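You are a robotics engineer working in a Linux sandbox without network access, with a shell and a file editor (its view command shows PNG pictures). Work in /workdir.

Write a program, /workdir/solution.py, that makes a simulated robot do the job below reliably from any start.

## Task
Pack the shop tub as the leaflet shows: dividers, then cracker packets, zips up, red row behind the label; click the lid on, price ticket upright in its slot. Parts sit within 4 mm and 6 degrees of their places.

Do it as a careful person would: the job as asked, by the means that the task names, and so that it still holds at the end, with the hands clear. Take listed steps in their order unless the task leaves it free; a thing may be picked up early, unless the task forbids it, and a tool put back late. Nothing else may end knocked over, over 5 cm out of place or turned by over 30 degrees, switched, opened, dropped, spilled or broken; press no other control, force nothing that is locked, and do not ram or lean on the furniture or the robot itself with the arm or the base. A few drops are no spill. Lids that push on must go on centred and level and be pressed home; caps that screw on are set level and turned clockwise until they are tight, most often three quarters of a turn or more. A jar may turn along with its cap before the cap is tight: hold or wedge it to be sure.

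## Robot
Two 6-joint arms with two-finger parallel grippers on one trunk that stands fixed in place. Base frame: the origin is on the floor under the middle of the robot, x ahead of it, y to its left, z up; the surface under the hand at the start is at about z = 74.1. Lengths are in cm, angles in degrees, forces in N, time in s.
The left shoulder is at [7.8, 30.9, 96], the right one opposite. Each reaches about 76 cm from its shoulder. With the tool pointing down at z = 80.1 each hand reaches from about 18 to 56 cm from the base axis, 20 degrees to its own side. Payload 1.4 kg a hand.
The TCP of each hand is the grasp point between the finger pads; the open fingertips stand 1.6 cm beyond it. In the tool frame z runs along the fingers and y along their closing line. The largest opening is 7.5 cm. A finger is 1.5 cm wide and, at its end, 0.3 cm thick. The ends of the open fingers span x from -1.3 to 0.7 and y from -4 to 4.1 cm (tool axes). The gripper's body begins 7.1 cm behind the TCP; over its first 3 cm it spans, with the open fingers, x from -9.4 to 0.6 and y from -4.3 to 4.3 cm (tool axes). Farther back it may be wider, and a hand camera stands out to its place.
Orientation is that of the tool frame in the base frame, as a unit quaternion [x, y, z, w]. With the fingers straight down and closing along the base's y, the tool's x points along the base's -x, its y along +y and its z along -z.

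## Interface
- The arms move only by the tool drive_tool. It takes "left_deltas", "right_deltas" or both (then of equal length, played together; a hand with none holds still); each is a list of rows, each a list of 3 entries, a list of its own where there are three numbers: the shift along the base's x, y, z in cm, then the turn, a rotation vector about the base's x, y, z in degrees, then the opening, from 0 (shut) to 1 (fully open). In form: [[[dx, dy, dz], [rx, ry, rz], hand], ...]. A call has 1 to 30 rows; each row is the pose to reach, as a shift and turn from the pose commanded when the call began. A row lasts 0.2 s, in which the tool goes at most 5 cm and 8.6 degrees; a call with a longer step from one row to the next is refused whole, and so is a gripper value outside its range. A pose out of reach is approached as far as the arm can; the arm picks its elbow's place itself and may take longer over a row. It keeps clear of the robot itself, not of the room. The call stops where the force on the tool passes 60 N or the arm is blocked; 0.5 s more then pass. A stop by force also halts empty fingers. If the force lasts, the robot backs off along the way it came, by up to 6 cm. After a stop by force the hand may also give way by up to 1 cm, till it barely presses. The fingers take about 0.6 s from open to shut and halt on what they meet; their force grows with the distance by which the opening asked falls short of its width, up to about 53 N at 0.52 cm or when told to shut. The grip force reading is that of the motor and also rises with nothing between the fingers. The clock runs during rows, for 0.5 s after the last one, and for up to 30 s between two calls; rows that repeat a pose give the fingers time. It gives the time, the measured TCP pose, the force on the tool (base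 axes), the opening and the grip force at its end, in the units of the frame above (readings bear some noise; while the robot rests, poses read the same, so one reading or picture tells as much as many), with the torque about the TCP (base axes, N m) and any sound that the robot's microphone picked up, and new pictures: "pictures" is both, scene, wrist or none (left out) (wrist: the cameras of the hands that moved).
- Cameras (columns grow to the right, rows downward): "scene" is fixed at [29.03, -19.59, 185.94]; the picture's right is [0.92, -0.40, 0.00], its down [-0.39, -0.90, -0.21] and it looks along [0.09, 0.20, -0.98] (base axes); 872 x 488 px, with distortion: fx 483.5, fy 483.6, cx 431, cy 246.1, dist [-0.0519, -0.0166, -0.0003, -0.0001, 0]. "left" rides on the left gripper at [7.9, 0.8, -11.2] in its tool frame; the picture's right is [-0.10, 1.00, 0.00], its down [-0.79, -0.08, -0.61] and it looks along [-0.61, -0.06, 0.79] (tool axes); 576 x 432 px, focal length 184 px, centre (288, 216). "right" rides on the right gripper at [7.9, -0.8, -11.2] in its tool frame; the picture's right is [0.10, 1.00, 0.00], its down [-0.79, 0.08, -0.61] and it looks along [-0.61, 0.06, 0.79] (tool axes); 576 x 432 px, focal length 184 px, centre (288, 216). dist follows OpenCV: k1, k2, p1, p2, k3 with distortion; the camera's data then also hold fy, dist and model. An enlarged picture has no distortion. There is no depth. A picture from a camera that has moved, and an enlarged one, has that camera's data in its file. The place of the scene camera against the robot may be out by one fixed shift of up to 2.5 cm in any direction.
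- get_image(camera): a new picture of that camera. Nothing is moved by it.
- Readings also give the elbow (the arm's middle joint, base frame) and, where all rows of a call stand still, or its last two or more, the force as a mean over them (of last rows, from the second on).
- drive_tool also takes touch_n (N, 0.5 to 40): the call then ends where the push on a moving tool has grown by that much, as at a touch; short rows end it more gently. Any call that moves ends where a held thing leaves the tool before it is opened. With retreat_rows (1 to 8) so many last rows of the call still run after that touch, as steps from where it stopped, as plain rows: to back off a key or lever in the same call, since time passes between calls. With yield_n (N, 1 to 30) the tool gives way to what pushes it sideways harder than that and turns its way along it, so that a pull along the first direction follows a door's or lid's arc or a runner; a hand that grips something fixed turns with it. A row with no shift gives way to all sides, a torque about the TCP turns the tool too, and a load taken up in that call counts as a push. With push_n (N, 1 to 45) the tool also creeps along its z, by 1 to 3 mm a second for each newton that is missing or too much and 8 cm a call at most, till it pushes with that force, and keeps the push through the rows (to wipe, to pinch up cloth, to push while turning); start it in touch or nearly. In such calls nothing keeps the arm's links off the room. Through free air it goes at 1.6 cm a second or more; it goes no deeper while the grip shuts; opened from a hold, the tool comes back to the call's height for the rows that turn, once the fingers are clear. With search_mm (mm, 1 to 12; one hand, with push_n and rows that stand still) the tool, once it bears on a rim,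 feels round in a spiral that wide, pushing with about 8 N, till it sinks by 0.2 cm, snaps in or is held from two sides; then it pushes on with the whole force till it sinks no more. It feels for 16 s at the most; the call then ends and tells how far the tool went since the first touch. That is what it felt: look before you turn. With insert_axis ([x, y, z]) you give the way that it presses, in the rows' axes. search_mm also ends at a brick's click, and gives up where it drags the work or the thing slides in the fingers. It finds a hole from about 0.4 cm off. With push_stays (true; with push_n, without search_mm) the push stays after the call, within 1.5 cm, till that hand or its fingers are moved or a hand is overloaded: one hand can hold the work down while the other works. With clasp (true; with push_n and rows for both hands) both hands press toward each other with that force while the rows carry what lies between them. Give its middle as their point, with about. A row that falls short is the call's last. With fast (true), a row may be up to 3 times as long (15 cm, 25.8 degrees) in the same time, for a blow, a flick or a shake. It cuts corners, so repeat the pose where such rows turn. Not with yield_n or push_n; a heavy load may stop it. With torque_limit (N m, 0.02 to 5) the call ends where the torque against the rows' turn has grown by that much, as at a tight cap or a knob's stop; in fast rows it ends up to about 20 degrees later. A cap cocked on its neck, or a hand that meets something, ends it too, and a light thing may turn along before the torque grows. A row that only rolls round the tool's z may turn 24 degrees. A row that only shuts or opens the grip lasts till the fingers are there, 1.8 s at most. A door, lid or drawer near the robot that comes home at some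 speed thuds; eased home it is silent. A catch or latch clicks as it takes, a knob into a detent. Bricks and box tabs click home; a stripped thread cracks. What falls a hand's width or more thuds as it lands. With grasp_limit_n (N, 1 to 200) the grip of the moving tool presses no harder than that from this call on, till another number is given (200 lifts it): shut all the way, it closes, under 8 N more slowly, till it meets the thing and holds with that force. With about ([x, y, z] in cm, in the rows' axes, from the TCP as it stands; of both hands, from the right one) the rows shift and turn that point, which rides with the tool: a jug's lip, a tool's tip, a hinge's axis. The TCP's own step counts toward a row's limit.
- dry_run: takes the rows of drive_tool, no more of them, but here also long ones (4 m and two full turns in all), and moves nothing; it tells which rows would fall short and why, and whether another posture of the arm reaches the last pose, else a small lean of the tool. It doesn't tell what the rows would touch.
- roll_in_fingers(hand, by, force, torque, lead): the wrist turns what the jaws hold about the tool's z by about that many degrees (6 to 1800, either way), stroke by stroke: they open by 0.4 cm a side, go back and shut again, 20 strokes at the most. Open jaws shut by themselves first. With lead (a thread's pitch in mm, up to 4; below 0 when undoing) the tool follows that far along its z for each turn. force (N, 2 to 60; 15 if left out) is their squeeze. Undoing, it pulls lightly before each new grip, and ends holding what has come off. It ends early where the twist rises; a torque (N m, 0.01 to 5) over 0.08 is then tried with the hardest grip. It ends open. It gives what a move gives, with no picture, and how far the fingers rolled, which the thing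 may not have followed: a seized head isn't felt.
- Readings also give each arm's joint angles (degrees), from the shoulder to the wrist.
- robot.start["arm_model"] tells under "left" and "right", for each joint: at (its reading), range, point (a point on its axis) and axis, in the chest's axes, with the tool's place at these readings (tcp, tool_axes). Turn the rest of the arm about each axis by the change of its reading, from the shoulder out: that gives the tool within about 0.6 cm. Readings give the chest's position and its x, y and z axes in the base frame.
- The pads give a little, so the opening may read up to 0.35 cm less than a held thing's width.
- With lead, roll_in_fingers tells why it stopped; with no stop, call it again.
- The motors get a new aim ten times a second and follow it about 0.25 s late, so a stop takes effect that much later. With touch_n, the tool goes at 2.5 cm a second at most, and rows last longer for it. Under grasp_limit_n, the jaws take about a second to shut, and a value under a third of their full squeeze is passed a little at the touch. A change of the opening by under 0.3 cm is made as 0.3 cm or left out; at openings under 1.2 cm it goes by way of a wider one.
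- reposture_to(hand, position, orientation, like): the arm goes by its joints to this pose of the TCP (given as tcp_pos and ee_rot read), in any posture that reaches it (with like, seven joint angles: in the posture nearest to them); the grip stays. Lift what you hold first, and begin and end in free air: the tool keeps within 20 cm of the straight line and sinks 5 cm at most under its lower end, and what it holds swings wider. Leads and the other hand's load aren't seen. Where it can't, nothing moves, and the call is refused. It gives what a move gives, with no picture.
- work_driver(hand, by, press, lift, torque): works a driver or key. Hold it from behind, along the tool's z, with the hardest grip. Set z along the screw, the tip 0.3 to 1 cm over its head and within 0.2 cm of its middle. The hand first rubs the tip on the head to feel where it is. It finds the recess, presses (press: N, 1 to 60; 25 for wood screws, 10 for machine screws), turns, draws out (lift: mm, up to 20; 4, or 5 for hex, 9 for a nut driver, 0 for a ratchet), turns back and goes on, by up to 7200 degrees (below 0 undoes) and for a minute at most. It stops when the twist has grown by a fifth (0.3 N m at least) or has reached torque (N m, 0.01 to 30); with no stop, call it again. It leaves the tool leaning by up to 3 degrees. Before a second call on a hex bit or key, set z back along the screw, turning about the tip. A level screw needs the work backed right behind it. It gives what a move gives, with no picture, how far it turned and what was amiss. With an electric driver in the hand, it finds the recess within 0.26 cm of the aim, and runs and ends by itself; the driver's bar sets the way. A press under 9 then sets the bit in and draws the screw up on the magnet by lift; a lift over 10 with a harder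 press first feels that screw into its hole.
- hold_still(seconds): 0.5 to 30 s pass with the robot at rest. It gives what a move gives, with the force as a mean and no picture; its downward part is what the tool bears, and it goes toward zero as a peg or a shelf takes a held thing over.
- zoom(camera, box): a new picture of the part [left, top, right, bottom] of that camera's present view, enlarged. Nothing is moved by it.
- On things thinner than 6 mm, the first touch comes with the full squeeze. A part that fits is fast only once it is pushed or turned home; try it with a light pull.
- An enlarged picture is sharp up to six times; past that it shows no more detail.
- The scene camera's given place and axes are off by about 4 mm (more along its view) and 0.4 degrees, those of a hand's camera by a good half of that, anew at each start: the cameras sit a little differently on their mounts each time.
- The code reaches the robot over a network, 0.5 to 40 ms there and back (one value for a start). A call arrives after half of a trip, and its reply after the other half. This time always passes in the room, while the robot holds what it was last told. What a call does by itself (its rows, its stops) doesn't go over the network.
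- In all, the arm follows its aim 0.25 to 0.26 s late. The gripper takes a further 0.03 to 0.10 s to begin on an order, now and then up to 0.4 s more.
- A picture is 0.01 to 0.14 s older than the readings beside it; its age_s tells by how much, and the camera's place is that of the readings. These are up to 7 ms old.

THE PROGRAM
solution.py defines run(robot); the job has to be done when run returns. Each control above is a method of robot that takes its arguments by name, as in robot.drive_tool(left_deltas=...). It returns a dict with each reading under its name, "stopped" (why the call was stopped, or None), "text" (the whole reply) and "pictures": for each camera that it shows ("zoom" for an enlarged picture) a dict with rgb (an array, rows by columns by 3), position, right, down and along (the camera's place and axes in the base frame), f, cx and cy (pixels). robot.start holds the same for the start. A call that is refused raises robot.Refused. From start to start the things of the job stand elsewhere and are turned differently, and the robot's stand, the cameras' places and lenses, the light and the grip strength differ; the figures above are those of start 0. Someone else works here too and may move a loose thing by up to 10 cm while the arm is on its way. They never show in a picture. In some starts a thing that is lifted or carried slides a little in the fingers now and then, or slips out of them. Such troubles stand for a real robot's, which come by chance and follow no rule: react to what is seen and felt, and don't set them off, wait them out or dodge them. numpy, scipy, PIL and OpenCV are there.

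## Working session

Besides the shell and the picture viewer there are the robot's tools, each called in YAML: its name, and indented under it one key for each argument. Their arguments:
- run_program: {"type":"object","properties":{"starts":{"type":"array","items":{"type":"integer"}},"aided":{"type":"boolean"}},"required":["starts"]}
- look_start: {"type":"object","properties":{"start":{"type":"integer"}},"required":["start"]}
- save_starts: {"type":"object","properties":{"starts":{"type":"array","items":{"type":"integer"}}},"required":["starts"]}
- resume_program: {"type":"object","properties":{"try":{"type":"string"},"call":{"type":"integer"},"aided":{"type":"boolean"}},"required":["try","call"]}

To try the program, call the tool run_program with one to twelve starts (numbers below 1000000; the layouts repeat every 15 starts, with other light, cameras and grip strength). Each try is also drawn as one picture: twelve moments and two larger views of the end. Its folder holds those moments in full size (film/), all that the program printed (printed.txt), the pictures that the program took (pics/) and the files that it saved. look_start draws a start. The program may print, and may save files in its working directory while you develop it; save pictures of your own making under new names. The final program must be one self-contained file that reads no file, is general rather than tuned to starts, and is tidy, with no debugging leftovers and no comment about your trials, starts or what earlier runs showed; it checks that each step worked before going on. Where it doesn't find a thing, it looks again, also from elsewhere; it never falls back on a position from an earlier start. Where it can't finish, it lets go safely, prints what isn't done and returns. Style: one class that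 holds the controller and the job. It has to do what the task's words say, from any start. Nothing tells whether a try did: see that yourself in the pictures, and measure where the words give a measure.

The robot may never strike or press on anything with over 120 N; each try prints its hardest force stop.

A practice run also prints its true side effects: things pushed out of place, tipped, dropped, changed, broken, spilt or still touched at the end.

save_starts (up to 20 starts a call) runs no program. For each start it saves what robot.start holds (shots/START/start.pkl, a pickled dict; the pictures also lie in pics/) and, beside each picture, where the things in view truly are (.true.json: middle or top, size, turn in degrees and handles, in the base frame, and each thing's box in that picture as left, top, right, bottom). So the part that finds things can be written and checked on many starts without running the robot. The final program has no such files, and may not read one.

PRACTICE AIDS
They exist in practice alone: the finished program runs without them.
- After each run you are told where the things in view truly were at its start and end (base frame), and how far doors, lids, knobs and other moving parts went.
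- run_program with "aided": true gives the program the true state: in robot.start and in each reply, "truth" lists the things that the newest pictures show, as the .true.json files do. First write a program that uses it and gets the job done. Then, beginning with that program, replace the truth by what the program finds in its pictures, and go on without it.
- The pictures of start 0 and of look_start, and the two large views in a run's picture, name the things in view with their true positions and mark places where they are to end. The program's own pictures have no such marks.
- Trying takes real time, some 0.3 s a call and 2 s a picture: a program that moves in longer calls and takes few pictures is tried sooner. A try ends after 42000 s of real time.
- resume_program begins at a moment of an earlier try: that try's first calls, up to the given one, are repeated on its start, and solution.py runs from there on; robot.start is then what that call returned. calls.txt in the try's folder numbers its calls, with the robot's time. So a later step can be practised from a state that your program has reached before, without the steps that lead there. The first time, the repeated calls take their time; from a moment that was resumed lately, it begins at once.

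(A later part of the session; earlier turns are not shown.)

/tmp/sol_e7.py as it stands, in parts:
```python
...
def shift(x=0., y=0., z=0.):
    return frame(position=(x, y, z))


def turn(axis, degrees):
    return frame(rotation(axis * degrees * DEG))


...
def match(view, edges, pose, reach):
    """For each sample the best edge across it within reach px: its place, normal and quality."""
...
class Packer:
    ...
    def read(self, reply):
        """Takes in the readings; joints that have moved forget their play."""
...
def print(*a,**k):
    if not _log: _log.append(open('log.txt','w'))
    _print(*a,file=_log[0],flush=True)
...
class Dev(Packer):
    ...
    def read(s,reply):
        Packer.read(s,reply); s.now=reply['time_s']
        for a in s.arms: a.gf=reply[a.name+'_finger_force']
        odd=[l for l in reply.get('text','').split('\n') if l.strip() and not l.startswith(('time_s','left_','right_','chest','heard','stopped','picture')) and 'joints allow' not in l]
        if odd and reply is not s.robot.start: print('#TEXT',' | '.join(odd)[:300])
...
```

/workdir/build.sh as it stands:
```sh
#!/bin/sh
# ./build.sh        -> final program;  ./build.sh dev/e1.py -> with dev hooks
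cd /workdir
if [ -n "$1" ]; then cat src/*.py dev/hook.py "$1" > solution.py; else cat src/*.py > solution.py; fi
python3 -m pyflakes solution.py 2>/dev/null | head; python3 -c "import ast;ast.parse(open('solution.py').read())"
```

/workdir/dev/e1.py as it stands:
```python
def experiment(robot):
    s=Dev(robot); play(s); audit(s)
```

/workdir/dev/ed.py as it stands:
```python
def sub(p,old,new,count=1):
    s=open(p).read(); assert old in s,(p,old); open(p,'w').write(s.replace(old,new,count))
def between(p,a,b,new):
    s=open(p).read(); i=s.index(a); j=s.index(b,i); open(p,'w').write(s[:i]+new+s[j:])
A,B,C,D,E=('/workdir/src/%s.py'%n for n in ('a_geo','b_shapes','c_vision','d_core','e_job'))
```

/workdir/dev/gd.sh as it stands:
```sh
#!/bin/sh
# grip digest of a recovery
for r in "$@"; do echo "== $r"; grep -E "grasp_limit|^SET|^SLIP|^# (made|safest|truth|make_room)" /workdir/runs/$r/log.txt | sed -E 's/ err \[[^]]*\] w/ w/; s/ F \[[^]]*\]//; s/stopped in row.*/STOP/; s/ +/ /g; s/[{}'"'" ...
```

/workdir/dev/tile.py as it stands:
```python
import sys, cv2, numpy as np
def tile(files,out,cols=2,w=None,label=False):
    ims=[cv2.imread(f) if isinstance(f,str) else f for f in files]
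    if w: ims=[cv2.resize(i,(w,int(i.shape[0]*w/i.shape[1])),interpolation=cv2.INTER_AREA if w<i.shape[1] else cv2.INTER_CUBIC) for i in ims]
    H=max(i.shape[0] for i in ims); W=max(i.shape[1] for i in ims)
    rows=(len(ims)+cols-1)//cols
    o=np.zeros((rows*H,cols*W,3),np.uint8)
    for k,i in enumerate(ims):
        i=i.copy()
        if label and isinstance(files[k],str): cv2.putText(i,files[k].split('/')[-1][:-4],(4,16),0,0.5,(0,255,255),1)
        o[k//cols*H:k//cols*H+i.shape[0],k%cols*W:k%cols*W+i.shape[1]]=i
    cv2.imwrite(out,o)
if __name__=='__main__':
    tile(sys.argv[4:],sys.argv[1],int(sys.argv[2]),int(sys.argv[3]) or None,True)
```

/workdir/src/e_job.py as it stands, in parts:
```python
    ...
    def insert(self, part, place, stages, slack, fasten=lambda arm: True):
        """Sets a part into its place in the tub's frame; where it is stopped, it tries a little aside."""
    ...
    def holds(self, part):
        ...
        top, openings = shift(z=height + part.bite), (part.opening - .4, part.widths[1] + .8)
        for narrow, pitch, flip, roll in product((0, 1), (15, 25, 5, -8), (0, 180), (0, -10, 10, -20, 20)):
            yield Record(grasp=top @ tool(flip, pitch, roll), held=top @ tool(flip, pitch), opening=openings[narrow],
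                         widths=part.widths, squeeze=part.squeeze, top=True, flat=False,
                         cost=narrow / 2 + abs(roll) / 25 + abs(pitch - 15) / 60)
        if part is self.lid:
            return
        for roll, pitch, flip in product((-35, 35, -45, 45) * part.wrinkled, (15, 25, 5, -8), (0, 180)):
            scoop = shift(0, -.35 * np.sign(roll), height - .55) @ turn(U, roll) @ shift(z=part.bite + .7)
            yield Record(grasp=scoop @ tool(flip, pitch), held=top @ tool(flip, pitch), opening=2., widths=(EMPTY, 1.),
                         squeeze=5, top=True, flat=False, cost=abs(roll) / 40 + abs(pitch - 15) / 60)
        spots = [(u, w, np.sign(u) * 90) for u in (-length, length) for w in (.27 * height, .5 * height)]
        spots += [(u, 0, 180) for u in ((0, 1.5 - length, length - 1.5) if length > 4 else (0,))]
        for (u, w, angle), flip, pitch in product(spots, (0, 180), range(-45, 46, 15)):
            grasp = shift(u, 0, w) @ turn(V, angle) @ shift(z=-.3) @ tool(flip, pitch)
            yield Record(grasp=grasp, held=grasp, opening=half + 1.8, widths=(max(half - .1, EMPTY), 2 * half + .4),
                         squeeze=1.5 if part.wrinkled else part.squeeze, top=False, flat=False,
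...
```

```bash
cd /workdir && grep -nE "^(t[0-9]|  v)" runs/125_start167/log.txt | awk '/t94[0-9]|t95[0-9]|t96[01]|v179|v180|v181/' | cut -c1-170; ls runs/125_start167 | head -20 | tr '\n' ' '; python3 dev/tile.py /tmp/a.png 3 600 runs/125_start167/o179.jpg runs/125_start167/o180.jpg runs/125_start167/o181.jpg runs/123_start175/o236.jpg runs/123_start175/o237.jpg runs/123_start175/o238.jpg
```

```text
6:t942.3 r [ 28.16 -25.21 106.14] err [ 0.16 -0.23  0.12 -0.04 -0.25  0.02] w 1.2 g 0.1 F [0.3 0.1 1.1]   
7:t946.4 l [45.5  10.86 86.33] err [ 0.09  0.03  0.1   0.1   0.05 -0.  ] w 2.0 g 0.0 F [-1.   0.2  0.3]   
8:  v179 l track tray FAIL sc 0.00 n 0 sur 0.0 d [0. 0. 0. 0. 0. 0.] f 553
9:  v179 l track rack FAIL sc 0.00 n 0 sur 0.0 d [0. 0. 0. 0. 0. 0.] f 553
10:  v179 l track tub ok sc 0.98 n 40 sur 3.4 d [-0.11 -0.29 -0.32 -0.31  0.26 -0.14] f 553
11:  v179 l track red packet ok sc 0.65 n 43 sur 0.1 d [-0.   -0.   -0.02  0.17 -0.13  0.18] f 553
12:t950.9 l [45.13 10.72 79.11] err [-0.19 -0.13  0.06  0.02 -0.42  0.26] w 2.0 g 0.0 F [-1.1  0.1  0.6] {'touch_n': 10}  
13:  v180 l JOLT tray ok sc 0.50 n 44 sur 2.5 d [-0.38 -0.03 -0.45 -0.18  0.39  0.02] f 474
14:  v180 l track rack FAIL sc 0.00 n 0 sur 0.0 d [0. 0. 0. 0. 0. 0.] f 474
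15:  v180 l track tub ok sc 0.94 n 33 sur 0.2 d [ 0.03  0.02 -0.02  0.07  0.01 -0.03] f 474
16:  v180 l JOLT red packet ok sc 0.90 n 48 sur 1.1 d [-0.    0.09 -0.08  0.71 -0.28 -2.99] f 474
17:t953.8 l [45.52  9.44 77.63] err [-0.07 -0.   -0.   -0.13  0.13 -0.14] w 2.0 g 0.1 F [ 0.2 -0.2  1. ] {'touch_n': 10}  
18:  v181 l JOLT red packet ok sc 0.96 n 49 sur 0.9 d [ 0.03 -0.17 -0.21  0.75 -1.22 -2.03] f 737
19:t956.0 l [46.22  7.99 75.91] err [ 0.13  0.09 -0.08 -0.05  0.24 -0.37] w 2.0 g 0.0 F [ 0.1 -0.3  1.3] {'touch_n': 8}  
20:t957.9 l [46.27  8.   75.87] err [ 0.04  0.01 -0.04 -0.13  0.03  0.35] w 0.0 g 31.9 F [-0.6 -0.3  0.2] {'grasp_limit_n': 5}  
21:t959.1 l [46.28  8.   75.87] err [ 0.01  0.    0.   -0.01  0.05  0.1 ] w 2.0 g 0.1 F [-0.4 -0.2  0.1]   
22:t961.2 l [46.24  8.03 86.82] err [-0.03  0.02 -0.02  0.12 -0.04 -0.09] w 2.0 g 0.3 F [-0.6  0.7  0. ]   
calls.txt film film.png hunt187.pkl hunt195.pkl hunt206.pkl hunt214.pkl hunt223.pkl hunt231.pkl hunted481.pkl hunted539.pkl hunted594.pkl log.txt o179.jpg o180.jpg o181.jpg o182.jpg o183.jpg o184.jpg o185.jpg 
```

View /tmp/a.png

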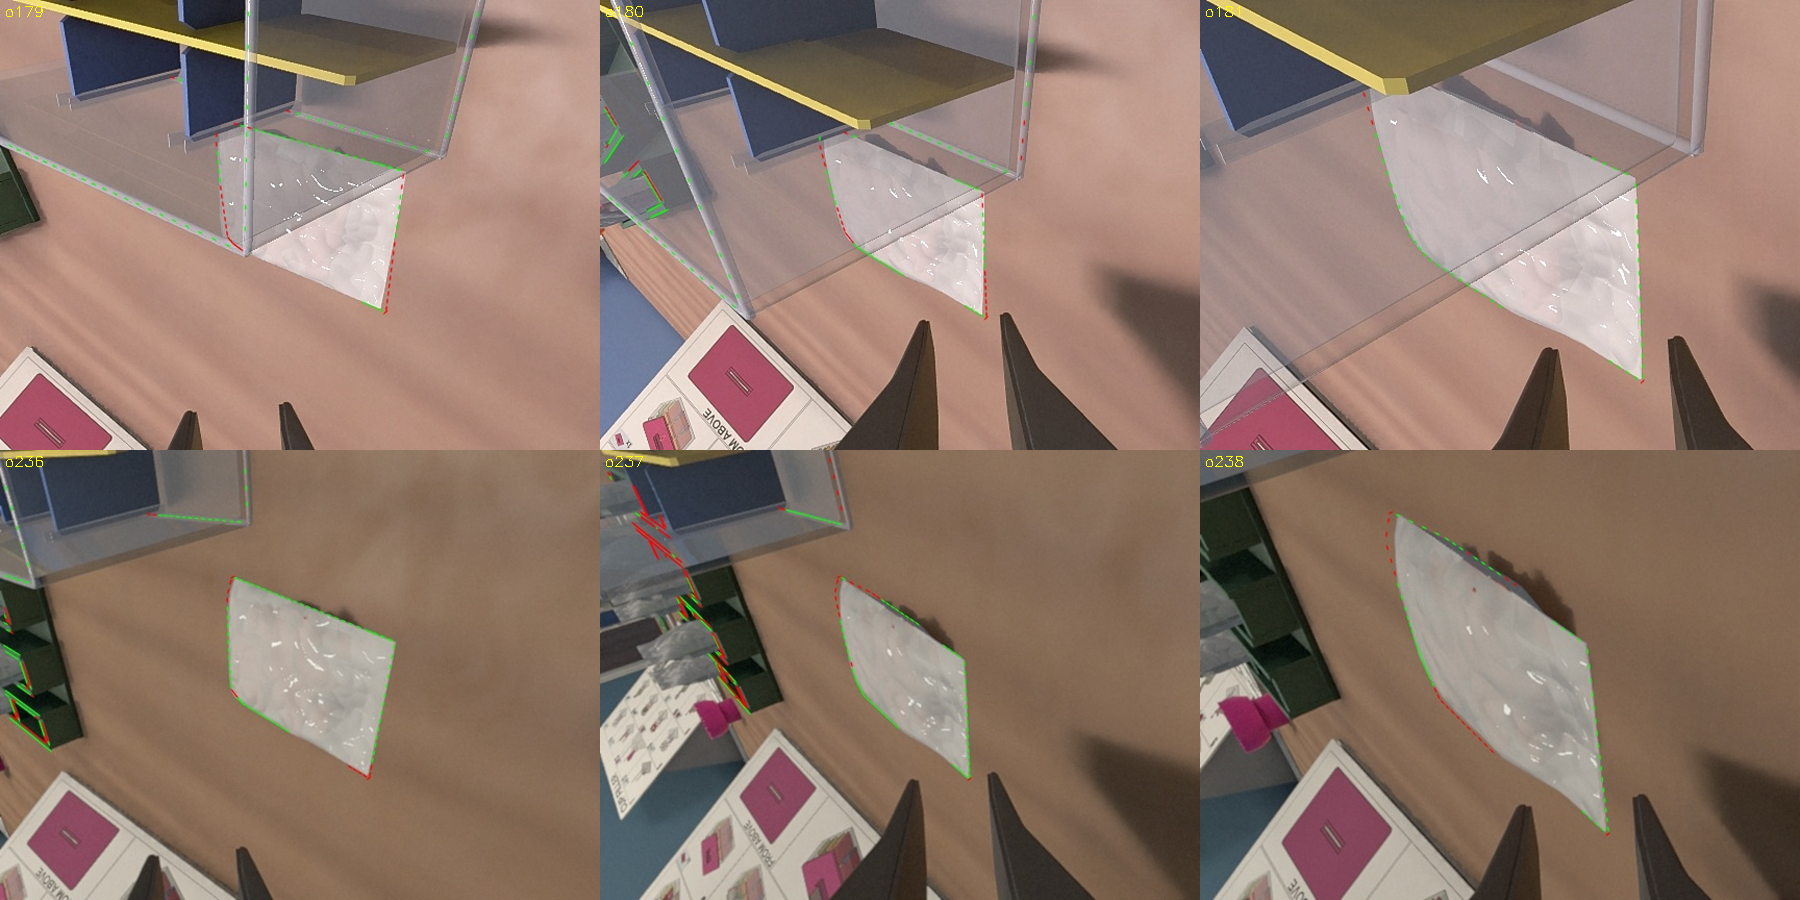

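```bash
cd /workdir && grep -B3 -A1 " 376.7 s" runs/093_start167/calls.txt | cut -c1-50; cat > solution.py <<'E'
def run(robot):
    S=robot.start; p0=S['right_tcp_pos']; p=p0
    for d in (.6,.45,.3,.15,0,-.15,-.3,-.45,-.6,-.75,-.9,-1.1,-1.3,-1.6):
        for k in range(2):
            r=robot.drive_tool(right_deltas=[[[p0[0]-p[0],p0[1]-p[1],p0[2]+d-p[2]],[0,0,0],.3]]*2,pictures='none'); p=r['right_tcp_pos']
        a=robot.drive_tool(right_deltas=[[[0,0,0],[0,0,0],0]]*2,pictures='none',grasp_limit_n=5)
        b=robot.hold_still(seconds=1)
        print('%.2f'%(p[2]-p0[2]),a['right_grip_width'],a['right_finger_force'],b['right_grip_width'],b['right_finger_force'],a.get('heard') or '')
        p=robot.drive_tool(right_deltas=[[[0,0,0],[0,0,0],.3]]*2,pictures='none')['right_tcp_pos']
E
```

```text
209 371.0 s zoom
210 373.0 s drive_tool
211 374.6 s drive_tool
212 376.7 s drive_tool
213 378.2 s drive_tool
```

resume_program:
  try: "093_start167"
  call: 211

```text
start 167: the program ran to its end; ended at 466 s after 70 calls; force stops 0; side effects: shop bag red broken; shop bag red is still touched; picture: runs/126_start167/film.png
truly, at the start (base frame, cm): shop tub middle [53.9, -7.1, 79.5], turned -110.0 degrees; red cracker packet middle [47.9, -34.3, 79.5], turned -65.0 degrees; red cracker packet middle [53.6, -24.0, 79.5], turned -65.0 degrees; red cracker packet middle [46.5, -42.4, 79.5], turned -65.0 degrees; orange cracker packet middle [40.7, -30.2, 79.5], turned -65.0 degrees; orange cracker packet middle [59.4, -36.3, 79.5], turned -65.0 degrees; orange cracker packet middle [52.2, -32.2, 79.5], turned -65.0 degrees; green cracker packet middle [49.3, -26.1, 79.5], turned -65.0 degrees; green cracker packet middle [43.6, -36.3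, 79.5], turned -65.0 degrees; green cracker packet middle [55.1, -38.3, 79.5], turned -65.0 degrees; white cracker packet middle [56.5, -30.2, 79.5], turned -65.0 degrees; white cracker packet middle [45.0, -28.1, 79.5], turned -65.0 degrees; white cracker packet middle [50.8, -40.4, 79.5], turned -65.0 degrees; short divider middle [48.8, 22.9, 78.0], turned -97.0 degrees; short divider middle [51.2, 22.6, 78.0], turned -97.0 degrees; long divider middle [53.7, 22.3, 78.0], turned -97.0 degrees
truly, at the end (base frame, cm): shop tub middle [37.8, -1.4, 79.5], turned -90.0 degrees; red cracker packet middle [47.9, -34.3, 79.5], turned -65.0 degrees; red cracker packet middle [53.6, -24.0, 79.5], turned -65.0 degrees; red cracker packet middle [45.8, -42.8, 79.5], turned -65.0 degrees; orange cracker packet middle [40.7, -30.2, 79.5], turned -65.0 degrees; orange cracker packet middle [59.4, -36.3, 79.5], turned -65.0 degrees; orange cracker packet middle [52.2, -32.2, 79.5], turned -65.0 degrees; green cracker packet middle [49.3, -26.1, 79.5], turned -65.0 degrees; green cracker packet middle [43.6, -36.3, 79.5], turned -65.0 degrees; green cracker packet middle [55.1, -38.3, 79.5], turned -65.0 degrees; white cracker packet middle [56.5, -30.2, 79.5], turned -65.0 degrees; white cracker packet middle [45.0, -28.1, 79.5], turned -65.0 degrees; white cracker packet middle [50.8, -40.4, 79.5], turned -65.0 degrees; short divider middle [37.7, -4.4, 77.8], turned 0.0 degrees; short divider middle [37.7, 1.7, 77.8], turned 0.0 degrees; long divider middle [40.6, -1.4, 77.8], turned -91.0 degrees
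0.57 0.1 10.1 0.1 9.6 
0.50 0.05 49.4 0.05 49.7 
0.25 0.07 28.1 0.07 28.7 
0.24 0.05 55.3 0.05 56.1 
0.04 0.05 56.2 0.05 56.0 
-0.10 0.06 55.9 0.06 55.6 
-0.46 0.07 56.2 0.07 56.3 
-0.48 0.07 56.2 0.07 55.9 
-0.63 0.34 3.1 0.34 3.1 
-0.78 0.3 7.6 0.29 7.4 
-0.93 0.48 5.9 0.48 6.2 
-1.22 0.3 56.7 0.35 8.0 
-1.25 0.38 8.0 0.38 8.0 
-1.62 0.55 9.1 0.55 9.1
```

```bash
cd /workdir && python3 - <<'E'
import sys; sys.path.insert(0,'dev')
from ed import *
sub(E,"scoop = shift(0, -.35 * np.sign(roll), height - .55) @ turn(U, roll) @ shift(z=part.bite + .7)","scoop = shift(z=height) @ turn(U, roll) @ shift(0, -.5 * np.sign(roll), part.bite)")
E
./build.sh dev/e7.py
```

```text
(no output)
```

resume_program:
  try: "093_start165"
  call: 468
  aided: true

```text
start 165: the program ran to its end; ended at 2074 s after 499 calls; force stops 0; side effects: shop bag white broken; picture: runs/127_start165/film.png
truly, at the start (base frame, cm): shop tub middle [52.2, 3.5, 78.8], turned -78.0 degrees; red cracker packet middle [49.8, -26.6, 78.8], turned -62.0 degrees; red cracker packet middle [55.0, -16.4, 78.8], turned -62.0 degrees; red cracker packet middle [48.8, -34.6, 78.8], turned -62.0 degrees; orange cracker packet middle [42.7, -22.9, 78.8], turned -62.0 degrees; orange cracker packet middle [61.1, -28.1, 78.8], turned -62.0 degrees; orange cracker packet middle [53.9, -24.4, 78.8], turned -62.0 degrees; green cracker packet middle [50.9, -18.6, 78.8], turned -62.0 degrees; green cracker packet middle [45.7, -28.7, 78.8], turned -62.0 degrees; green cracker packet middle [57.0, -30.3, 78.8], turned -62.0 degrees; white cracker packet middle [58.0, -22.3, 78.8], turned -62.0 degrees; white cracker packet middle [46.8, -20.8, 78.8], turned -62.0 degrees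; white cracker packet middle [52.9, -32.4, 78.8], turned -62.0 degrees; short divider middle [42.7, 33.9, 77.2], turned -127.0 degrees; short divider middle [44.6, 32.5, 77.2], turned -127.0 degrees; long divider middle [46.5, 31.0, 77.2], turned -127.0 degrees
truly, at the end (base frame, cm): shop tub middle [32.6, 5.6, 78.8], turned -86.0 degrees; red cracker packet middle [28.4, 5.3, 78.6], turned -87.0 degrees; red cracker packet middle [27.8, 11.1, 78.6], turned -88.0 degrees; red cracker packet middle [28.6, -0.6, 78.6], turned 94.0 degrees; orange cracker packet middle [31.2, -0.4, 78.6], turned -87.0 degrees; orange cracker packet middle [31.0, 11.6, 78.6], turned 93.0 degrees; orange cracker packet middle [31.0, 5.6, 78.6], turned -86.0 degrees; green cracker packet middle [33.7, 5.8, 78.5], turned -87.0 degrees; green cracker packet middle [34.0, -0.3, 78.5], turned -87.0 degrees; green cracker packet middle [33.4, 11.5, 78.6], turned 92.0 degrees; white cracker packet middle [60.1, -22.6, 78.8], turned -72.0 degrees; white cracker packet middle [35.5, 1.8, 80.8], turned 19.0 degrees; white cracker packet middle [53.4, -31.7, 78.8], turned -72.0 degrees; short divider middle [32.7, 2.7, 77.0], turned -176.0 degrees; short divider middle [32.4, 8.6, 77.1], turned -176.0 degrees; long divider middle [35.4, 5.8, 77.0], turned 93.0 degrees
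resume (np.float64(0.0), '093_start165', 'hunted468')
16:1241s FAIL
AUDIT pac12 36.98 y15 t75; div3 0.13 y1 t3;
real 1718 s
```

resume_program:
  try: "093_start167"
  call: 432
  aided: true

```text
start 167: the program ran to its end; ended at 2148 s after 481 calls; force stops 0; side effects: shop bag red broken; picture: runs/128_start167/film.png
truly, at the start (base frame, cm): shop tub middle [53.9, -7.1, 79.5], turned -110.0 degrees; red cracker packet middle [47.9, -34.3, 79.5], turned -65.0 degrees; red cracker packet middle [53.6, -24.0, 79.5], turned -65.0 degrees; red cracker packet middle [46.5, -42.4, 79.5], turned -65.0 degrees; orange cracker packet middle [40.7, -30.2, 79.5], turned -65.0 degrees; orange cracker packet middle [59.4, -36.3, 79.5], turned -65.0 degrees; orange cracker packet middle [52.2, -32.2, 79.5], turned -65.0 degrees; green cracker packet middle [49.3, -26.1, 79.5], turned -65.0 degrees; green cracker packet middle [43.6, -36.3, 79.5], turned -65.0 degrees; green cracker packet middle [55.1, -38.3, 79.5], turned -65.0 degrees; white cracker packet middle [56.5, -30.2, 79.5], turned -65.0 degrees; white cracker packet middle [45.0, -28.1, 79.5], turned -65.0 degrees; white cracker packet middle [50.8, -40.4, 79.5], turned -65.0 degrees; short divider middle [48.8, 22.9, 78.0], turned -97.0 degrees; short divider middle [51.2, 22.6, 78.0], turned -97.0 degrees; long divider middle [53.7, 22.3, 78.0], turned -97.0 degrees
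truly, at the end (base frame, cm): shop tub middle [33.4, -1.2, 79.5], turned -91.0 degrees; red cracker packet middle [47.9, -34.3, 79.5], turned -65.0 degrees; red cracker packet middle [53.6, -24.0, 79.5], turned -65.0 degrees; red cracker packet middle [31.2, 13.1, 75.8], turned 176.0 degrees; orange cracker packet middle [40.7, -30.2, 79.5], turned -65.0 degrees; orange cracker packet middle [59.4, -36.3, 79.5], turned -65.0 degrees; orange cracker packet middle [52.2, -32.2, 79.5], turned -65.0 degrees; green cracker packet middle [49.3, -26.1, 79.5], turned -65.0 degrees; green cracker packet middle [43.6, -36.3, 79.5], turned -65.0 degrees; green cracker packet middle [55.1, -38.3, 79.5], turned -65.0 degrees; white cracker packet middle [56.5, -30.2, 79.5], turned -65.0 degrees; white cracker packet middle [45.0, -28.1, 79.5], turned -65.0 degrees; white cracker packet middle [50.8, -40.4, 79.5], turned -65.0 degrees; short divider middle [33.3, -4.3, 77.8], turned -1.0 degrees; short divider middle [33.4, 1.8, 77.8], turned -1.0 degrees; long divider middle [36.2, -1.3, 77.8], turned -91.0 degrees
resume (np.float64(0.0), '093_start167', 'hunted432')
7:1212s FAIL
AUDIT pac12 40.48 y26 t90; div3 0.18 y0 t1;
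real 1448 s
```

```bash
cd /workdir && sh dev/gd.sh 127_start165 128_start167
```

```text
== 127_start165
# safest risk 0.0 (right, cost 0.88 op 2.0, array([0., 1., 9.]), z, array([ 0.4 , 0.75, -0.52])) 1s
t848.5 r [ 45.66 -27.61 81.56] w 0.11 g 21.4 L 5 
t898.5 l [38.78 4.17 83.85] w 0.27 g 32.4 L 30 
SLIP at step 16 t 917.2 [ 44.61 -20.31 76.74 135.86]
# made out v 245 [41.8 -8.5 80.9] yaw 103 tilt 1 M 0.74 flip 0.74 next 0.00 31s
# made out v 253 [41.7 -5.6 82.2] yaw 92 tilt 57 M 1.59 flip 1.59 next 0.00 27s
# truth err [ 0.1 0.1 -0.1] yaw 97.0 tilt 58 
# safest risk 0.4 (right, cost 1.04 op 2.0, array([0., 1., 9.]), z, array([ 0.45, -0.42, -0.78])) 2s
t1071.5 r [41.23 -1.73 85.47] w 0.0 g 53.2 L 5 
# made out v 264 [41. -5.5 81.5] yaw 67 tilt 57 M 0.69 flip 0.69 next 0.00 31s
# made out v 272 [41. -5.3 81.4] yaw 89 tilt 55 M 0.81 flip 0.81 next 0.00 28s
# truth err [ 0.3 0.3 -0.6] yaw 94.0 tilt 58 
# safest risk 0.7 (left, cost 1.07 op 1.0, array([0. , 0. , 9.5]), z, array([-0.14, -0.49, -0.86])) 2s
t1230.4 l [40.93 -1.41 84.5 ] w 0.0 g 18.7 L 12 
t1251.3 r [ 40.12 -11.83 84. ] w 0.23 g 32.7 L 30 
SLIP at step 16 t 1268.4 [41.07 -8.82 78.95 88.58]
# made out v 296 [36.8 -3.4 81.9] yaw -143 tilt 117 M 0.85 flip 0.85 next 0.00 32s
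# made out v 304 [37.3 -2.6 80.5] yaw -141 tilt 68 M 1.05 flip 1.05 next 0.00 27s
# truth err [ 0.6 0.5 -0.8] yaw 37.0 tilt 66 
# safest risk 42.7 (left, cost 1.18 op 2.0, array([0. , 0. , 9.5]), z, array([ 0.08, -0.75, -0.66])) 3s
# make_room False
# safest risk 0.0 (left, cost 0.99 op 0.0, array([1.6, 2.1, 6.8]), z, array([-0. , -0.09, -1. ])) 0s
# made out v 314 [36.1 -2.7 81.2] yaw -148 tilt 68 M 1.29 flip 1.29 next 0.00 32s
# made out v 322 [36.1 -2.8 81.2] yaw -148 tilt 68 M 1.35 flip 1.35 next 0.00 27s
# truth err [-0.2 -0. -0. ] yaw 32.0 tilt 68 
# safest risk 38.0 (left, cost 1.29 op 2.0, array([0. , 1.1, 8.8]), z, array([ 0.12, -0.28, -0.95])) 4s
# make_room False
# safest risk 0.0 (left, cost 1.01 op 0.0, array([1.1, 2.5, 6.8]), z, array([-0. , -0.09, -1. ])) 0s
# made out v 332 [36.3 -1.8 80.7] yaw -153 tilt 72 M 1.29 flip 1.29 next 0.00 33s
# made out v 340 [36.1 -2. 80.9] yaw -158 tilt 75 M 1.40 flip 1.40 next 0.00 30s
# truth err [-0. 0.1 -0.1] yaw 19.0 tilt 74 
# safest risk 41.2 (right, cost 2.57 op 6.4, array([0.3, 0.9, 1.7]), z, array([-0.45, 0.41, -0.8 ])) 11s
# make_room False
# safest risk 0.0 (left, cost 1.07 op 0.0, array([1.2, 2.6, 6.5]), z, array([ 0. , -0.09, -1. ])) 0s
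# made out v 350 [35.4 -0.7 80.9] yaw -158 tilt 74 M 1.43 flip 1.43 next 0.00 30s
# made out v 358 [35.4 -0.7 80.8] yaw -158 tilt 74 M 1.37 flip 1.37 next 0.00 28s
# truth err [-0. 0.1 -0.1] yaw 19.0 tilt 75 
# safest risk 40.7 (right, cost 2.57 op 6.4, array([0.3, 0.9, 1.7]), z, array([-0.44, 0.41, -0.8 ])) 11s
# make_room False
# safest risk 0.0 (left, cost 1.07 op 0.0, array([1.2, 2.6, 6.5]), z, array([-0. , -0.09, -1. ])) 0s
# made out v 368 [34.6 0.6 80.7] yaw -157 tilt 74 M 1.32 flip 1.32 next 0.00 32s
# made out v 376 [34.5 0.5 80.9] yaw -159 tilt 75 M 1.43 flip 1.43 next 0.00 27s
# truth err [-0.1 0.1 -0.1] yaw 19.0 tilt 75 
# safest risk 39.6 (right, cost 2.57 op 6.4, array([0.3, 0.9, 1.7]), z, array([-0.42, 0.41, -0.81])) 11s
# make_room False
# safest risk 0.0 (left, cost 1.07 op 0.0, array([1.1, 2.6, 6.5]), z, array([ 0. , -0.09, -1. ])) 0s
SETBACK step 16 TimeoutError()
== 128_start167
# safest risk 1.1 (left, cost 1.29 op 2.0, array([0. , 1.1, 8.8]), z, array([ 0.33, -0.64, -0.7 ])) 2s
t959.4 l [46.17 7.99 75.79] w 0.0 g 9.8 L 5 
# made out v 187 [45.8 1.5 74.9] yaw -178 tilt 88 M 1.39 flip 1.39 next 0.00 25s
# made out v 195 [45.8 1.5 74.9] yaw -178 tilt 89 M 1.32 flip 1.32 next 0.00 27s
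# truth err [-0. 0.2 -0.2] yaw -179.0 tilt 90 
# safest risk 0.2 (left, cost 1.12 op 2.0, array([0. , 1.1, 8.8]), z, array([ 0.19, -0.66, -0.73])) 0s
t1097.1 l [45.87 6.24 75.81] w 0.0 g 12.5 L 5 
# made out v 206 [45.9 -3.6 74.9] yaw -175 tilt 89 M 1.52 flip 1.52 next 0.00 32s
# made out v 214 [45.9 -3.7 74.9] yaw -175 tilt 89 M 1.17 flip 1.17 next 0.00 29s
# truth err [ 0.4 0. -0.2] yaw -176.0 tilt 90 
# safest risk 7.1 (left, cost 1.51 op 2.0, array([0. , 1.1, 8.8]), z, array([-0.17, -0.71, -0.69])) 4s
t1242.5 l [36.84 8.23 82.89] w 0.26 g 27.8 L 30 
# make_room True
# made out v 225 [46. -3.6 74.9] yaw -174 tilt 89 M 1.63 flip 1.63 next 0.00 33s
# made out v 233 [45.9 -3.6 75. ] yaw -175 tilt 89 M 1.62 flip 1.62 next 0.00 30s
# truth err [ 0.1 0.2 -0.1] yaw -176.0 tilt 90 
# safest risk 0.1 (right, cost 1.20 op 6.4, array([0. , 0.9, 3.6]), z, array([-0.14, 0.01, -0.99])) 3s
# made out v 244 [46. -3.5 74.9] yaw -174 tilt 88 M 1.59 flip 1.59 next 0.00 31s
# made out v 252 [45.9 -3.6 75. ] yaw -174 tilt 88 M 1.60 flip 1.60 next 0.00 26s
# truth err [ 0.1 0.2 -0.1] yaw -176.0 tilt 90 
# safest risk 0.0 (right, cost 1.60 op 6.4, array([0.3, 0.9, 3.6]), z, array([ 0.06, 0.04, -1. ])) 7s
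t1532.7 r [45.49 -4.21 75.56] w 4.86 g 2.1 L 3 
SLIP at step 7 t 1540.5 [ 46.39 -1.89 94.31 -145.91]
# made out v 263 [47.4 6. 74.8] yaw -12 tilt 88 M 1.53 flip 1.53 next 0.00 30s
# made out v 271 [47.5 5.9 74.9] yaw 166 tilt 89 M 1.37 flip 1.37 next 0.00 27s
# truth err [ 0.2 0.3 -0.2] yaw 167.0 tilt 90 
# safest risk 0.0 (left, cost 1.20 op 6.4, array([0. , 0.9, 3.6]), z, array([ 0.01, 0.01, -1. ])) 2s
t1684.7 l [46.69 5.18 75.49] w 4.67 g 2.6 L 3
SLIP at step 7 t 1687.5 [ 46.57 1.25 85.45 167.51]
# made out v 280 [48.1 6.5 74.9] yaw 167 tilt 90 M 1.40 flip 1.40 next 0.00 24s
# made out v 288 [48.1 6.4 74.9] yaw 167 tilt 89 M 1.35 flip 1.35 next 0.00 28s
# truth err [ 0.3 0.2 -0.2] yaw 168.0 tilt 90 
# safest risk 0.0 (left, cost 1.20 op 6.4, array([0. , 0.9, 3.6]), z, array([ 0.01, 0.01, -1. ])) 2s
# made out v 297 [48.1 6.4 74.9] yaw 167 tilt 90 M 1.38 flip 1.38 next 0.00 24s
# made out v 303 [48.1 6.5 74.8] yaw 167 tilt 89 M 1.34 flip 1.34 next 0.00 22s
# truth err [ 0.3 0.2 -0.3] yaw 168.0 tilt 90 
# safest risk 0.0 (left, cost 1.45 op 6.4, array([-0. , 0.9, 4. ]), z, array([-0.05, -0.24, -0.97])) 2s
t1947.2 l [47.22 5.78 75.51] w 4.64 g 2.2 L 3thud
SETBACK step 7 Setback("a place is out of the right arms reach")
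SLIP at step 7 t 2005.9 [ 31.07 19.89 75.2 167.52]
# made out v 320 [32.1 23.9 74.9] yaw 169 tilt 89 M 1.56 flip 1.56 next 0.00 32s
# made out v 328 [32.1 23.9 75. ] yaw 167 tilt 90 M 1.56 flip 1.56 next 0.00 28s
# truth err [ 0.1 0.3 -0.1] yaw 167.0 tilt 90 
# safest risk 0.2 (left, cost 1.12 op 2.0, array([0. , 1.1, 8.8]), z, array([-0.01, -0.7 , -0.72])) 0s
t2144.8 l [33.28 28.36 75.91] w 0.02 g 0.1 L 5thud
SETBACK step 7 TimeoutError()
```

```bash
cd /workdir && cat > dev/tl.sh <<'E'
#!/bin/sh
# log between two times
awk -v a=$2 -v b=$3 '/^t[0-9]/{t=substr($1,2)+0} t>=a&&t<=b' /workdir/runs/$1/log.txt | grep -vE '^(  File|    |Trace|$)|(tray|rack) FAIL' | sed -E 's/ err \[[^]]*\] w/ w/; s/stopped in row/STOP/; s/ +/ /g; s/[{}'"'"']//g; s/ ?thud//g; s/ (red|green|white|orange) packet/ P/; s/grasp_limit_n:/L/; s/ f [0-9]+$//; s/\[ /[/g' | cut -c1-${W:-130}
E
sh dev/tl.sh 127_start165 835 918; sh dev/tl.sh 128_start167 1385 1410 | tail -7;  sh dev/tl.sh 128_start167 1528 1541 | head -9; sh dev/tl.sh 128_start167 1682 1688 | head -4
```

```text
t836.9 r [44.4 -30.67 90.89] w 2.43 g 0.1 F [0. 0.6 -0.3] 
 v209 r track tray ok sc 0.85 n 277 sur 0.4 d [-0.01 -0.07 -0.1 -0.1 -0.02 0.04]
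 v209 r track tub FAIL sc 0.00 n 0 sur 0.0 d [0. 0. 0. 0. 0. 0.]
 v209 r track P ok sc 0.90 n 43 sur 0.1 d [0.01 0.01 -0.03 0. 0.2 0.15]
t841.7 r [44.2 -30.75 83.88] w 2.13 g 0.0 F [-0.8 0.5 -0.3] touch_n: 10 
 v210 r track tray ok sc 0.87 n 301 sur 0.6 d [-0.01 -0.04 -0.09 -0.03 -0.01 0.02]
 v210 r track tub FAIL sc 0.33 n 1 sur 0.0 d [0. -0. 0. -0. -0. 0.]
 v210 r track P ok sc 0.96 n 51 sur 0.2 d [0.01 -0. -0.03 0. 0.24 0.18]
t844.4 r [45.2 -29.21 83.06] w 2.13 g 0.0 F [0.3 -0.4 -0.7] touch_n: 10 
 v211 r track P ok sc 0.79 n 43 sur 1.1 d [0.13 -0.02 -0.08 0.04 -0.06 0.01]
t846.5 r [45.74 -27.64 81.61] w 2.13 g 0.1 F [-0.5 0. 0.6] touch_n: 8 
t848.5 r [45.66 -27.61 81.56] w 0.11 g 21.4 F [-1.1 0.1 0.4] L 5 
t850.6 r [45.77 -27.67 92.3 ] w 0.04 g 17.8 F [-0.7 0.3 -0.7] 
t853.9 l [14.83 11.82 104.15] w 1.18 g 0.2 F [0.4 0.8 -1.6] 
t863.4 r [40.99 -7.54 94.38] w 0.04 g 17.7 F [-0.4 0.5 -0.4] 
 v212 l track tub ok sc 0.94 n 176 sur 0.4 d [-0.16 -0.02 -0.14 -0.1 0.14 0.09]
 v212 l track P ok sc 0.67 n 42 sur 1.0 d [0.44 -0.49 -0.06 -2.49 -1.66 0.35]
t865.2 r [41.06 -7.36 94.05] w 0.04 g 17.9 F [2.3 0.5 -0.3] touch_n: 8 
 v213 l track tub ok sc 0.94 n 173 sur 0.0 d [0. 0. -0. -0.01 -0.01 0. ]
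 v213 l track P ok sc 0.65 n 39 sur 0.6 d [0.14 -0.11 -0.05 -0.23 -0.2 -0.11]
 v214 r track tub ok sc 0.99 n 118 sur 3.2 d [-0.34 -0.11 0.14 -0.02 0.29 0.04]
 v214 r track P FAIL sc 0.21 n 10 sur 0.0 d [0.01 0. -0.01 0.03 -0.04 -0.02]
 miss [0.28 0.07 -0.09 0.05 -0.3 0.13] own [0.28 -0.41 -0.04 -2.45 -1.22 0.33]
t867.4 r [41.07 -7.45 93.9 ] w 0.04 g 17.6 F [-1.3 -0.7 -0.7] touch_n: 8 
 v215 l track tub ok sc 0.93 n 172 sur 0.0 d [0. 0. -0. -0. -0. 0.]
 v215 l track P ok sc 0.64 n 38 sur 0.0 d [0.03 0.03 -0.01 0.18 -0.19 -0.14]
 v216 r track tub ok sc 1.00 n 114 sur 1.1 d [0.04 -0.04 -0.06 -0.07 -0.05 0.01]
 v216 r track P FAIL sc 0.14 n 7 sur 0.0 d [0.03 0.03 -0.02 0.14 -0.14 -0.04]
 miss [0.07 0.12 -0.09 0.44 -0.13 -0.31] own [0.33 -0.4 -0.07 -2.39 -1.37 0.2 ]
t871.0 r [41.18 -6.97 90.28] w 0.04 g 17.4 F [0.7 -0.1 2. ] touch_n: 8 
 v217 l track tub FAIL sc 0.04 n 8 sur 0.0 d [0. 0. -0. 0. 0. 0.]
 v218 r track tub FAIL sc 0.04 n 4 sur 0.0 d [-0.02 -0.03 0.01 -0.03 0.02 0.01]
 miss [-0.55 0.3 0.38 0.88 0.83 -0.26] own [0.33 -0.4 -0.07 -2.39 -1.37 0.2 ]
t872.7 r [41.02 -7.42 89.85] w 0.04 g 17.7 F [-1.5 -0.4 0.8] touch_n: 8 
 v219 l track tub FAIL sc 0.03 n 5 sur 0.0 d [0. -0. 0. 0. -0. 0.]
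 v220 r track tub FAIL sc 0.01 n 1 sur 0.0 d [-0.01 -0.02 0. -0.02 0. 0. ]
 miss [0.05 -0.04 -0.05 -0.16 -0.03 0.31] own [0.33 -0.4 -0.07 -2.39 -1.37 0.2 ]
t876.0 r [40.87 -7.38 86.77] w 0.04 g 17.9 F [-1.4 -0.2 -0.1] touch_n: 8 STOP 3 (right hand): the force on the tool changed by as 
 v221 l track tub FAIL sc 0.01 n 3 sur 0.0 d [-0. 0. 0. -0. -0. 0.]
 v222 r track tub FAIL sc 0.03 n 3 sur 0.0 d [-0.01 0.02 0.01 0.03 0.02 -0. ]
 miss [0.01 -0.24 2.07 -0.49 -0.01 0.29] own [0.33 -0.4 -0.07 -2.39 -1.37 0.2 ]
t878.3 r [40.79 -7.38 93.74] w 0.04 g 17.7 F [-1.3 -0.8 -0.9] 
t881.6 l [27.95 25.01 105.92] w 1.18 g 0.1 F [-0.2 0. 0.3] 
t883.4 r [41.18 -7.5 94.91] w 0.04 g 17.0 F [-0.7 -0.4 0.1] 
 v223 l track tub FAIL sc 0.06 n 12 sur 0.4 d [-0. 0.21 0.12 0.19 -0.03 0.08]
 v224 l cand 0.7s [37.81 -4.89 73.68 -98.72] tub ok sc 0.95 n 174 sur 1.7 d [0. 0. 0. 0. 0. 0.]
 v225 l cand 0.6s [37.8 -4.86 73.7 -98.77] tub ok sc 0.81 n 149 sur 1.6 d [0. 0. 0. 0. 0. 0.]
t889.3 r [28. -25. 105.67] w 0.04 g 17.5 F [0. 0.7 0.3] 
t893.2 l [38.8 4.34 88.98] w 2.58 g 0.1 F [-0.2 0. -0.7] 
 v226 l track tub ok sc 0.89 n 168 sur 1.9 d [0.06 -0.25 0.03 0.06 0.02 -0.28]
t894.8 l [38.61 4.26 86.61] w 2.58 g 0.1 F [0. -0.8 -0.2] 
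t896.3 l [38.74 4.17 83.85] w 2.58 g 0.0 F [0.1 0.2 0.3] touch_n: 12 
t898.5 l [38.78 4.17 83.85] w 0.27 g 32.4 F [0. -0.5 0.3] L 30 
t900.7 l [36.61 8.19 83.82] w 0.27 g 31.8 F [0.2 -0.8 1.7] 
t901.8 l [36.53 8.24 83.79] w 2.66 g 0.1 F [0.7 -0.3 0.3] 
t903.5 l [36.57 8.17 92.7 ] w 2.66 g 0.1 F [0.2 0.4 -0.3] 
 v227 l track tub ok sc 0.88 n 171 sur 0.4 d [0.08 -0.12 0.03 -0.08 0.06 -0.1 ]
 v228 r track tub ok sc 0.95 n 184 sur 2.9 d [0.24 0.21 -0.12 -0.19 -0.05 -0.53]
t908.6 l [27.93 25.13 106.16] w 1.25 g 0.0 F [-0.8 0. 0.2] 
t912.5 r [41.52 -7.49 94.73] w 0.04 g 17.3 F [-1.1 0.4 0.2] 
 v229 l track tub ok sc 0.95 n 183 sur 0.8 d [-0.13 -0.04 -0.18 -0.14 0.18 0.04]
 v229 l track P FAIL sc 0.15 n 9 sur 0.1 d [0.23 -0.04 -0. -0.12 -0.99 -0.02]
t914.4 r [41.35 -7.23 93.94] w 0.04 g 17.1 F [-0.1 -0.5 -0.3] touch_n: 8 
 v230 l track tub ok sc 0.96 n 178 sur 0.1 d [0.01 -0. -0. -0.02 0.02 0. ]
 v230 l track P FAIL sc 0.04 n 3 sur 0.0 d [0.06 -0.02 -0.03 -0.08 -0.22 0.01]
 v231 r track tub ok sc 0.93 n 111 sur 0.8 d [-0.04 -0.18 0.05 -0.15 0.08 0.1 ]
 v231 r JOLT P ok sc 0.74 n 35 sur 10.1 d [4.44 0.5 -0.69 2.67 -20.44 -1.36]
 miss [4.55 0.45 -0.45 2.58 -21.3 -1.43] own [4.85 0.09 -0.35 0.36 -22.31 -0.58]
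t917.2 r [41.43 -6.65 95.33] w 0.04 g 17.3 F [1.8 1.1 -0.3] touch_n: 8 
 v232 l track tub ok sc 0.96 n 180 sur 0.1 d [0. 0. -0. -0.01 0.01 0. ]
 v232 l track P FAIL sc 0.13 n 9 sur 0.7 d [0.18 0.07 0.4 0.12 0.25 0.13]
 v233 r track tub ok sc 0.89 n 112 sur 1.1 d [-0.13 0.05 0.14 0.06 0.25 -0.1 ]
 v233 r track P FAIL sc 0.30 n 17 sur 0.0 d [0.01 -0. -0.01 -0.05 -0.33 0.05]
 v234 l track tub ok sc 0.95 n 176 sur 0.0 d [0. -0. -0. -0. 0.01 0. ]
 v234 l JOLT P ok sc 0.55 n 33 sur 7.6 d [2.59 0.73 1.03 1.18 -13.74 1.91]
 v235 r track tub ok sc 0.97 n 77 sur 0.2 d [0. 0.01 0.01 0.02 0.03 -0.02]
 v235 r track P FAIL sc 0.32 n 15 sur 0.2 d [-0.26 -0.16 0.23 -0.02 0.75 0.3 ]
 v236 l track tub ok sc 0.97 n 190 sur 0.1 d [0. 0. 0. -0. 0.01 0. ]
 v236 l JOLT P ok sc 0.77 n 44 sur 1.4 d [0.5 0.07 0.01 -2.34 -5.58 -1.66]
 v237 r track tub ok sc 0.95 n 73 sur 0.1 d [0. 0.01 0.01 0.01 0.01 -0.01]
 v237 r track P FAIL sc 0.14 n 7 sur 0.2 d [-0.26 -0.19 0.27 0.14 -0.01 0.59]
SLIP at step 16 P t 917.2 [44.61 -20.31 76.74 135.86]
<run_path>.Slipped: the P has not come with the hand
SAVED slip527 t 917.2 call 527
 v238 r track rack ok sc 0.95 n 60 sur 0.0 d [0. 0.05 0.04 0.04 0.02 -0. ]
 v238 r track tub ok sc 0.84 n 132 sur 0.1 d [0.03 0. -0.01 -0. -0.03 0.01]
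t1407.8 r [36.77 -6.35 105.21] w 7.5 g 0.0 F [2.1 0.6 1. ] 
t1408.5 r [36.76 -6.35 105.19] w 7.5 g 0.1 F [-0.3 0.6 -0.2] 
 v239 r track tray ok sc 1.00 n 33 sur 0.9 d [0.24 -0.06 0.13 0.01 -0.22 -0.12]
 v239 r track rack ok sc 0.96 n 25 sur 0.2 d [-0.01 0.09 0.06 0.02 0.07 -0.1 ]
 v239 r track tub ok sc 0.87 n 167 sur 0.3 d [0. 0. 0.01 -0.04 0.04 -0.01]
t1528.6 r [45.77 -3.94 77.34] w 6.3 g 0.0 F [0.2 0.7 1.1] touch_n: 10 
 v255 r track P ok sc 0.74 n 67 sur 0.3 d [0.03 0.05 0.01 0.28 0.08 -0.25]
t1530.7 r [45.87 -4.13 75.63] w 6.3 g 0.0 F [-0.5 -1.3 5.9] touch_n: 8 
t1532.7 r [45.49 -4.21 75.56] w 4.86 g 2.1 F [-0.9 -1.3 7.2] L 3 
t1534.8 r [45.99 -4.15 86.06] w 4.86 g 2.3 F [0.8 0.7 0.5] 
SLIP at step 7 P t 1540.5 [46.39 -1.89 94.31 -145.91]
<run_path>.Slipped: a thing slipped out of the right hand
SAVED slip667 t 1540.5 call 667
t1682.5 l [47.23 4.96 75.53] w 6.38 g 0.5 F [-1.3 1.4 4.9] touch_n: 8
t1684.7 l [46.69 5.18 75.49] w 4.67 g 2.6 F [-0.3 -0.2 6.1] L 3
SLIP at step 7 P t 1687.5 [46.57 1.25 85.45 167.51]
<run_path>.Slipped: a thing slipped out of the left hand
```

```bash
cd /workdir && cat > /tmp/slips.py <<'E'
import glob,re
n=0
for f in sorted(glob.glob('/workdir/runs/0*/log.txt')):
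    L=open(f).read().split('\n')
    if not any(l.startswith('=== STEP 0') for l in L): continue
    steps=sum(l.startswith('=== STEP') for l in L); n+=1
    emu=False; seen=False; out=[]
    for i,l in enumerate(L):
        if l.startswith('=== STEP'): emu=False; seen=False
        if l.startswith('# drop'): emu=True
        if l.startswith('SLIP') and not emu and not seen:
            seen=True
            prev=[x for x in L[:i] if re.match(r't\d',x)]
            k=max(j for j,x in enumerate(prev) if 'grasp_limit' in x)
            mo=[x for x in L[i:] if x.startswith('# made')][1:2]
            out.append((l[8:40],'moves since grip',len(prev)-k-1,re.sub(' +',' ',prev[-1].split('err')[0]),re.sub(' +',' ',mo[0].split(' v ')[1][4:45]) if mo else ''))
    if out: print(f.split('/')[-2],steps,*out)
print(n)
E
python3 /tmp/slips.py; ls runs | cut -c1-3 | uniq | tr '\n' ' '
```

```text
029_start24 9 ("step 8 t 380.9 Slipped('a thing ", 'moves since grip', 1, 't376.5 r [ 46.88 -37.34 90.5 ] ', '')
041_start22 3 ('step 2 t 135.7 [37.62  2.52 86.3', 'moves since grip', 1, 't127.3 l [39.55 38.99 85.93] ', '')
041_start23 8 ('step 7 t 328.2 [ 32.82  -7.44  8', 'moves since grip', 3, 't325.1 r [32.84 -7.3 94.48] ', '')
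041_start24 10 ('step 7 t 334.5 [ 45.09 -44.49  8', 'moves since grip', 1, 't333.1 r [ 44.98 -45.46 90.56] ', '')
041_start26 25 ('step 17 t 624.2 [  42.77  -32.36', 'moves since grip', 0, 't622.9 r [ 42.79 -32.31 83.57] ', '')
041_start34 19 ('step 18 t 763.7 [43.25  0.52 86.', 'moves since grip', 1, 't757.0 r [ 53.58 -27.25 91.05] ', '')
064_start115 21 ('step 20 lid t 758.7 [  62.74   3', 'moves since grip', 3, 't758.7 l [37.49 -1.25 88.49] ', '[62.9 33.6 92.1] yaw -118 tilt 7 M 0.06 f')
064_start124 25 ('step 11 orange packet t 488.1 [ ', 'moves since grip', 1, 't483.5 r [ 57.31 -29.63 90.71] ', '[54.6 -7.7 75.1] yaw -71 tilt 89 M 1.49 f') ('step 14 green packet t 800.1 [ 4', 'moves since grip', 0, 't798.2 r [ 49.68 -23.29 84.28] ', '[ 49.9 -23.6 78.9] yaw -61 tilt 1 M 1.83') ('step 18 white packet t 1105.9 [ ', 'moves since grip', 0, 't1104.6 r [ 57.28 -27.01 84.26] ', '[ 57.3 -27.3 78.9] yaw -60 tilt 1 M 1.78')
064_start125 25 ('step 7 red packet t 358.6 [ 36.8', 'moves since grip', 0, 't357.4 r [ 36.9 -46.35 84.06] ', '[ 37. -45.9 78.8] yaw -73 tilt 1 M 1.51')
064_start126 25 ('step 7 red packet t 335.4 [  42.', 'moves since grip', 0, 't334.1 r [ 42.12 -33.22 84.01] ', '[ 41.7 -33.2 79. ] yaw -130 tilt 2 M 1.6')
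064_start133 25 ('step 15 green packet t 610.7 [ 5', 'moves since grip', 1, 't609.0 r [ 50.87 -30.09 90.74] ', '[ 51.4 -22.3 79.1] yaw -105 tilt 60 M 1.')
068_start138 25 ('step 16 white packet t 816.4 [ 3', 'moves since grip', 1, 't813.2 r [ 49.78 -12.18 90.8 ] ', '[38. -6.9 78.7] yaw -91 tilt 0 M 1.25 fl') ('step 17 white packet t 973.3 [ 3', 'moves since grip', 4, 't970.5 r [38.44 -0.81 89.95] ', '[38.4 -1. 78.7] yaw -90 tilt 1 M 1.30 fl')
068_start141 25 ('step 7 red packet t 339.4 [ 32.6', 'moves since grip', 6, 't337.9 r [32.76 -7.34 84.72] ', '[31.3 -7.3 78.7] yaw -96 tilt 1 M 1.08 fl') ('step 14 green packet t 826.9 [  ', 'moves since grip', 3, 't826.9 r [37.5 -1.82 93.99] ', '[ 62.8 -32.3 78.7] yaw 48 tilt 2 M 1.57 ')
068_start144 25 ('step 14 green packet t 861.2 [ 4', 'moves since grip', 3, 't861.2 r [38.69 -1.26 94.09] ', '[ 48. -29.9 78.1] yaw -71 tilt 26 M 0.7')
068_start150 25 ('step 18 white packet t 911.3 [ 5', 'moves since grip', 0, 't909.1 r [ 58. -23.51 84.15] ', '[ 53.7 -26.4 78.4] yaw -64 tilt 91 M 1.8')
068_start160 25 ('step 9 red packet t 396.3 [ 54.8', 'moves since grip', 1, 't394.7 r [ 57.84 -21.18 90.84] ', '[ 53.1 -13.3 75. ] yaw -108 tilt 90 M 1.')
093_start161 25 ('step 9 red packet t 431.3 [ 39.5', 'moves since grip', 1, 't428.5 r [ 61.41 -21.18 90.91] ', '[47.6 7.9 74.9] yaw 5 tilt 89 M 1.70 fli') ('step 15 green packet t 1010.8 [ ', 'moves since grip', 1, 't1006.6 r [ 53.35 -32.99 90.85] ', '[38.2 3.5 84.6] yaw -92 tilt 50 M 1.62 f')
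093_start165 25 ('step 18 white packet t 1034.9 [ ', 'moves since grip', 1, 't1031.9 r [ 57.27 -23.57 90.75] ', '[58.3 -9.6 75.2] yaw -69 tilt 90 M 1.55 f')
093_start168 25 ('step 13 green packet t 573.1 [ 4', 'moves since grip', 0, 't571.8 r [ 42.96 -21.04 84.01] ', '[ 42.8 -20.9 78.8] yaw -98 tilt 2 M 1.67')
63
002 003 004 005 006 007 008 009 010 011 012 013 014 015 016 017 018 019 020 021 022 023 024 025 026 027 028 029 031 032 033 034 035 036 037 038 039 040 041 042 043 044 045 046 047 048 049 050 051 052 053 054 055 056 057 058 059 060 061 062 063 064 065 066 067 068 092 093 094 095 096 097 098 099 100 101 102 103 104 105 106 107 108 109 110 111 112 113 114 115 116 117 118 119 120 121 122 123 124 125 126 127 128 
```

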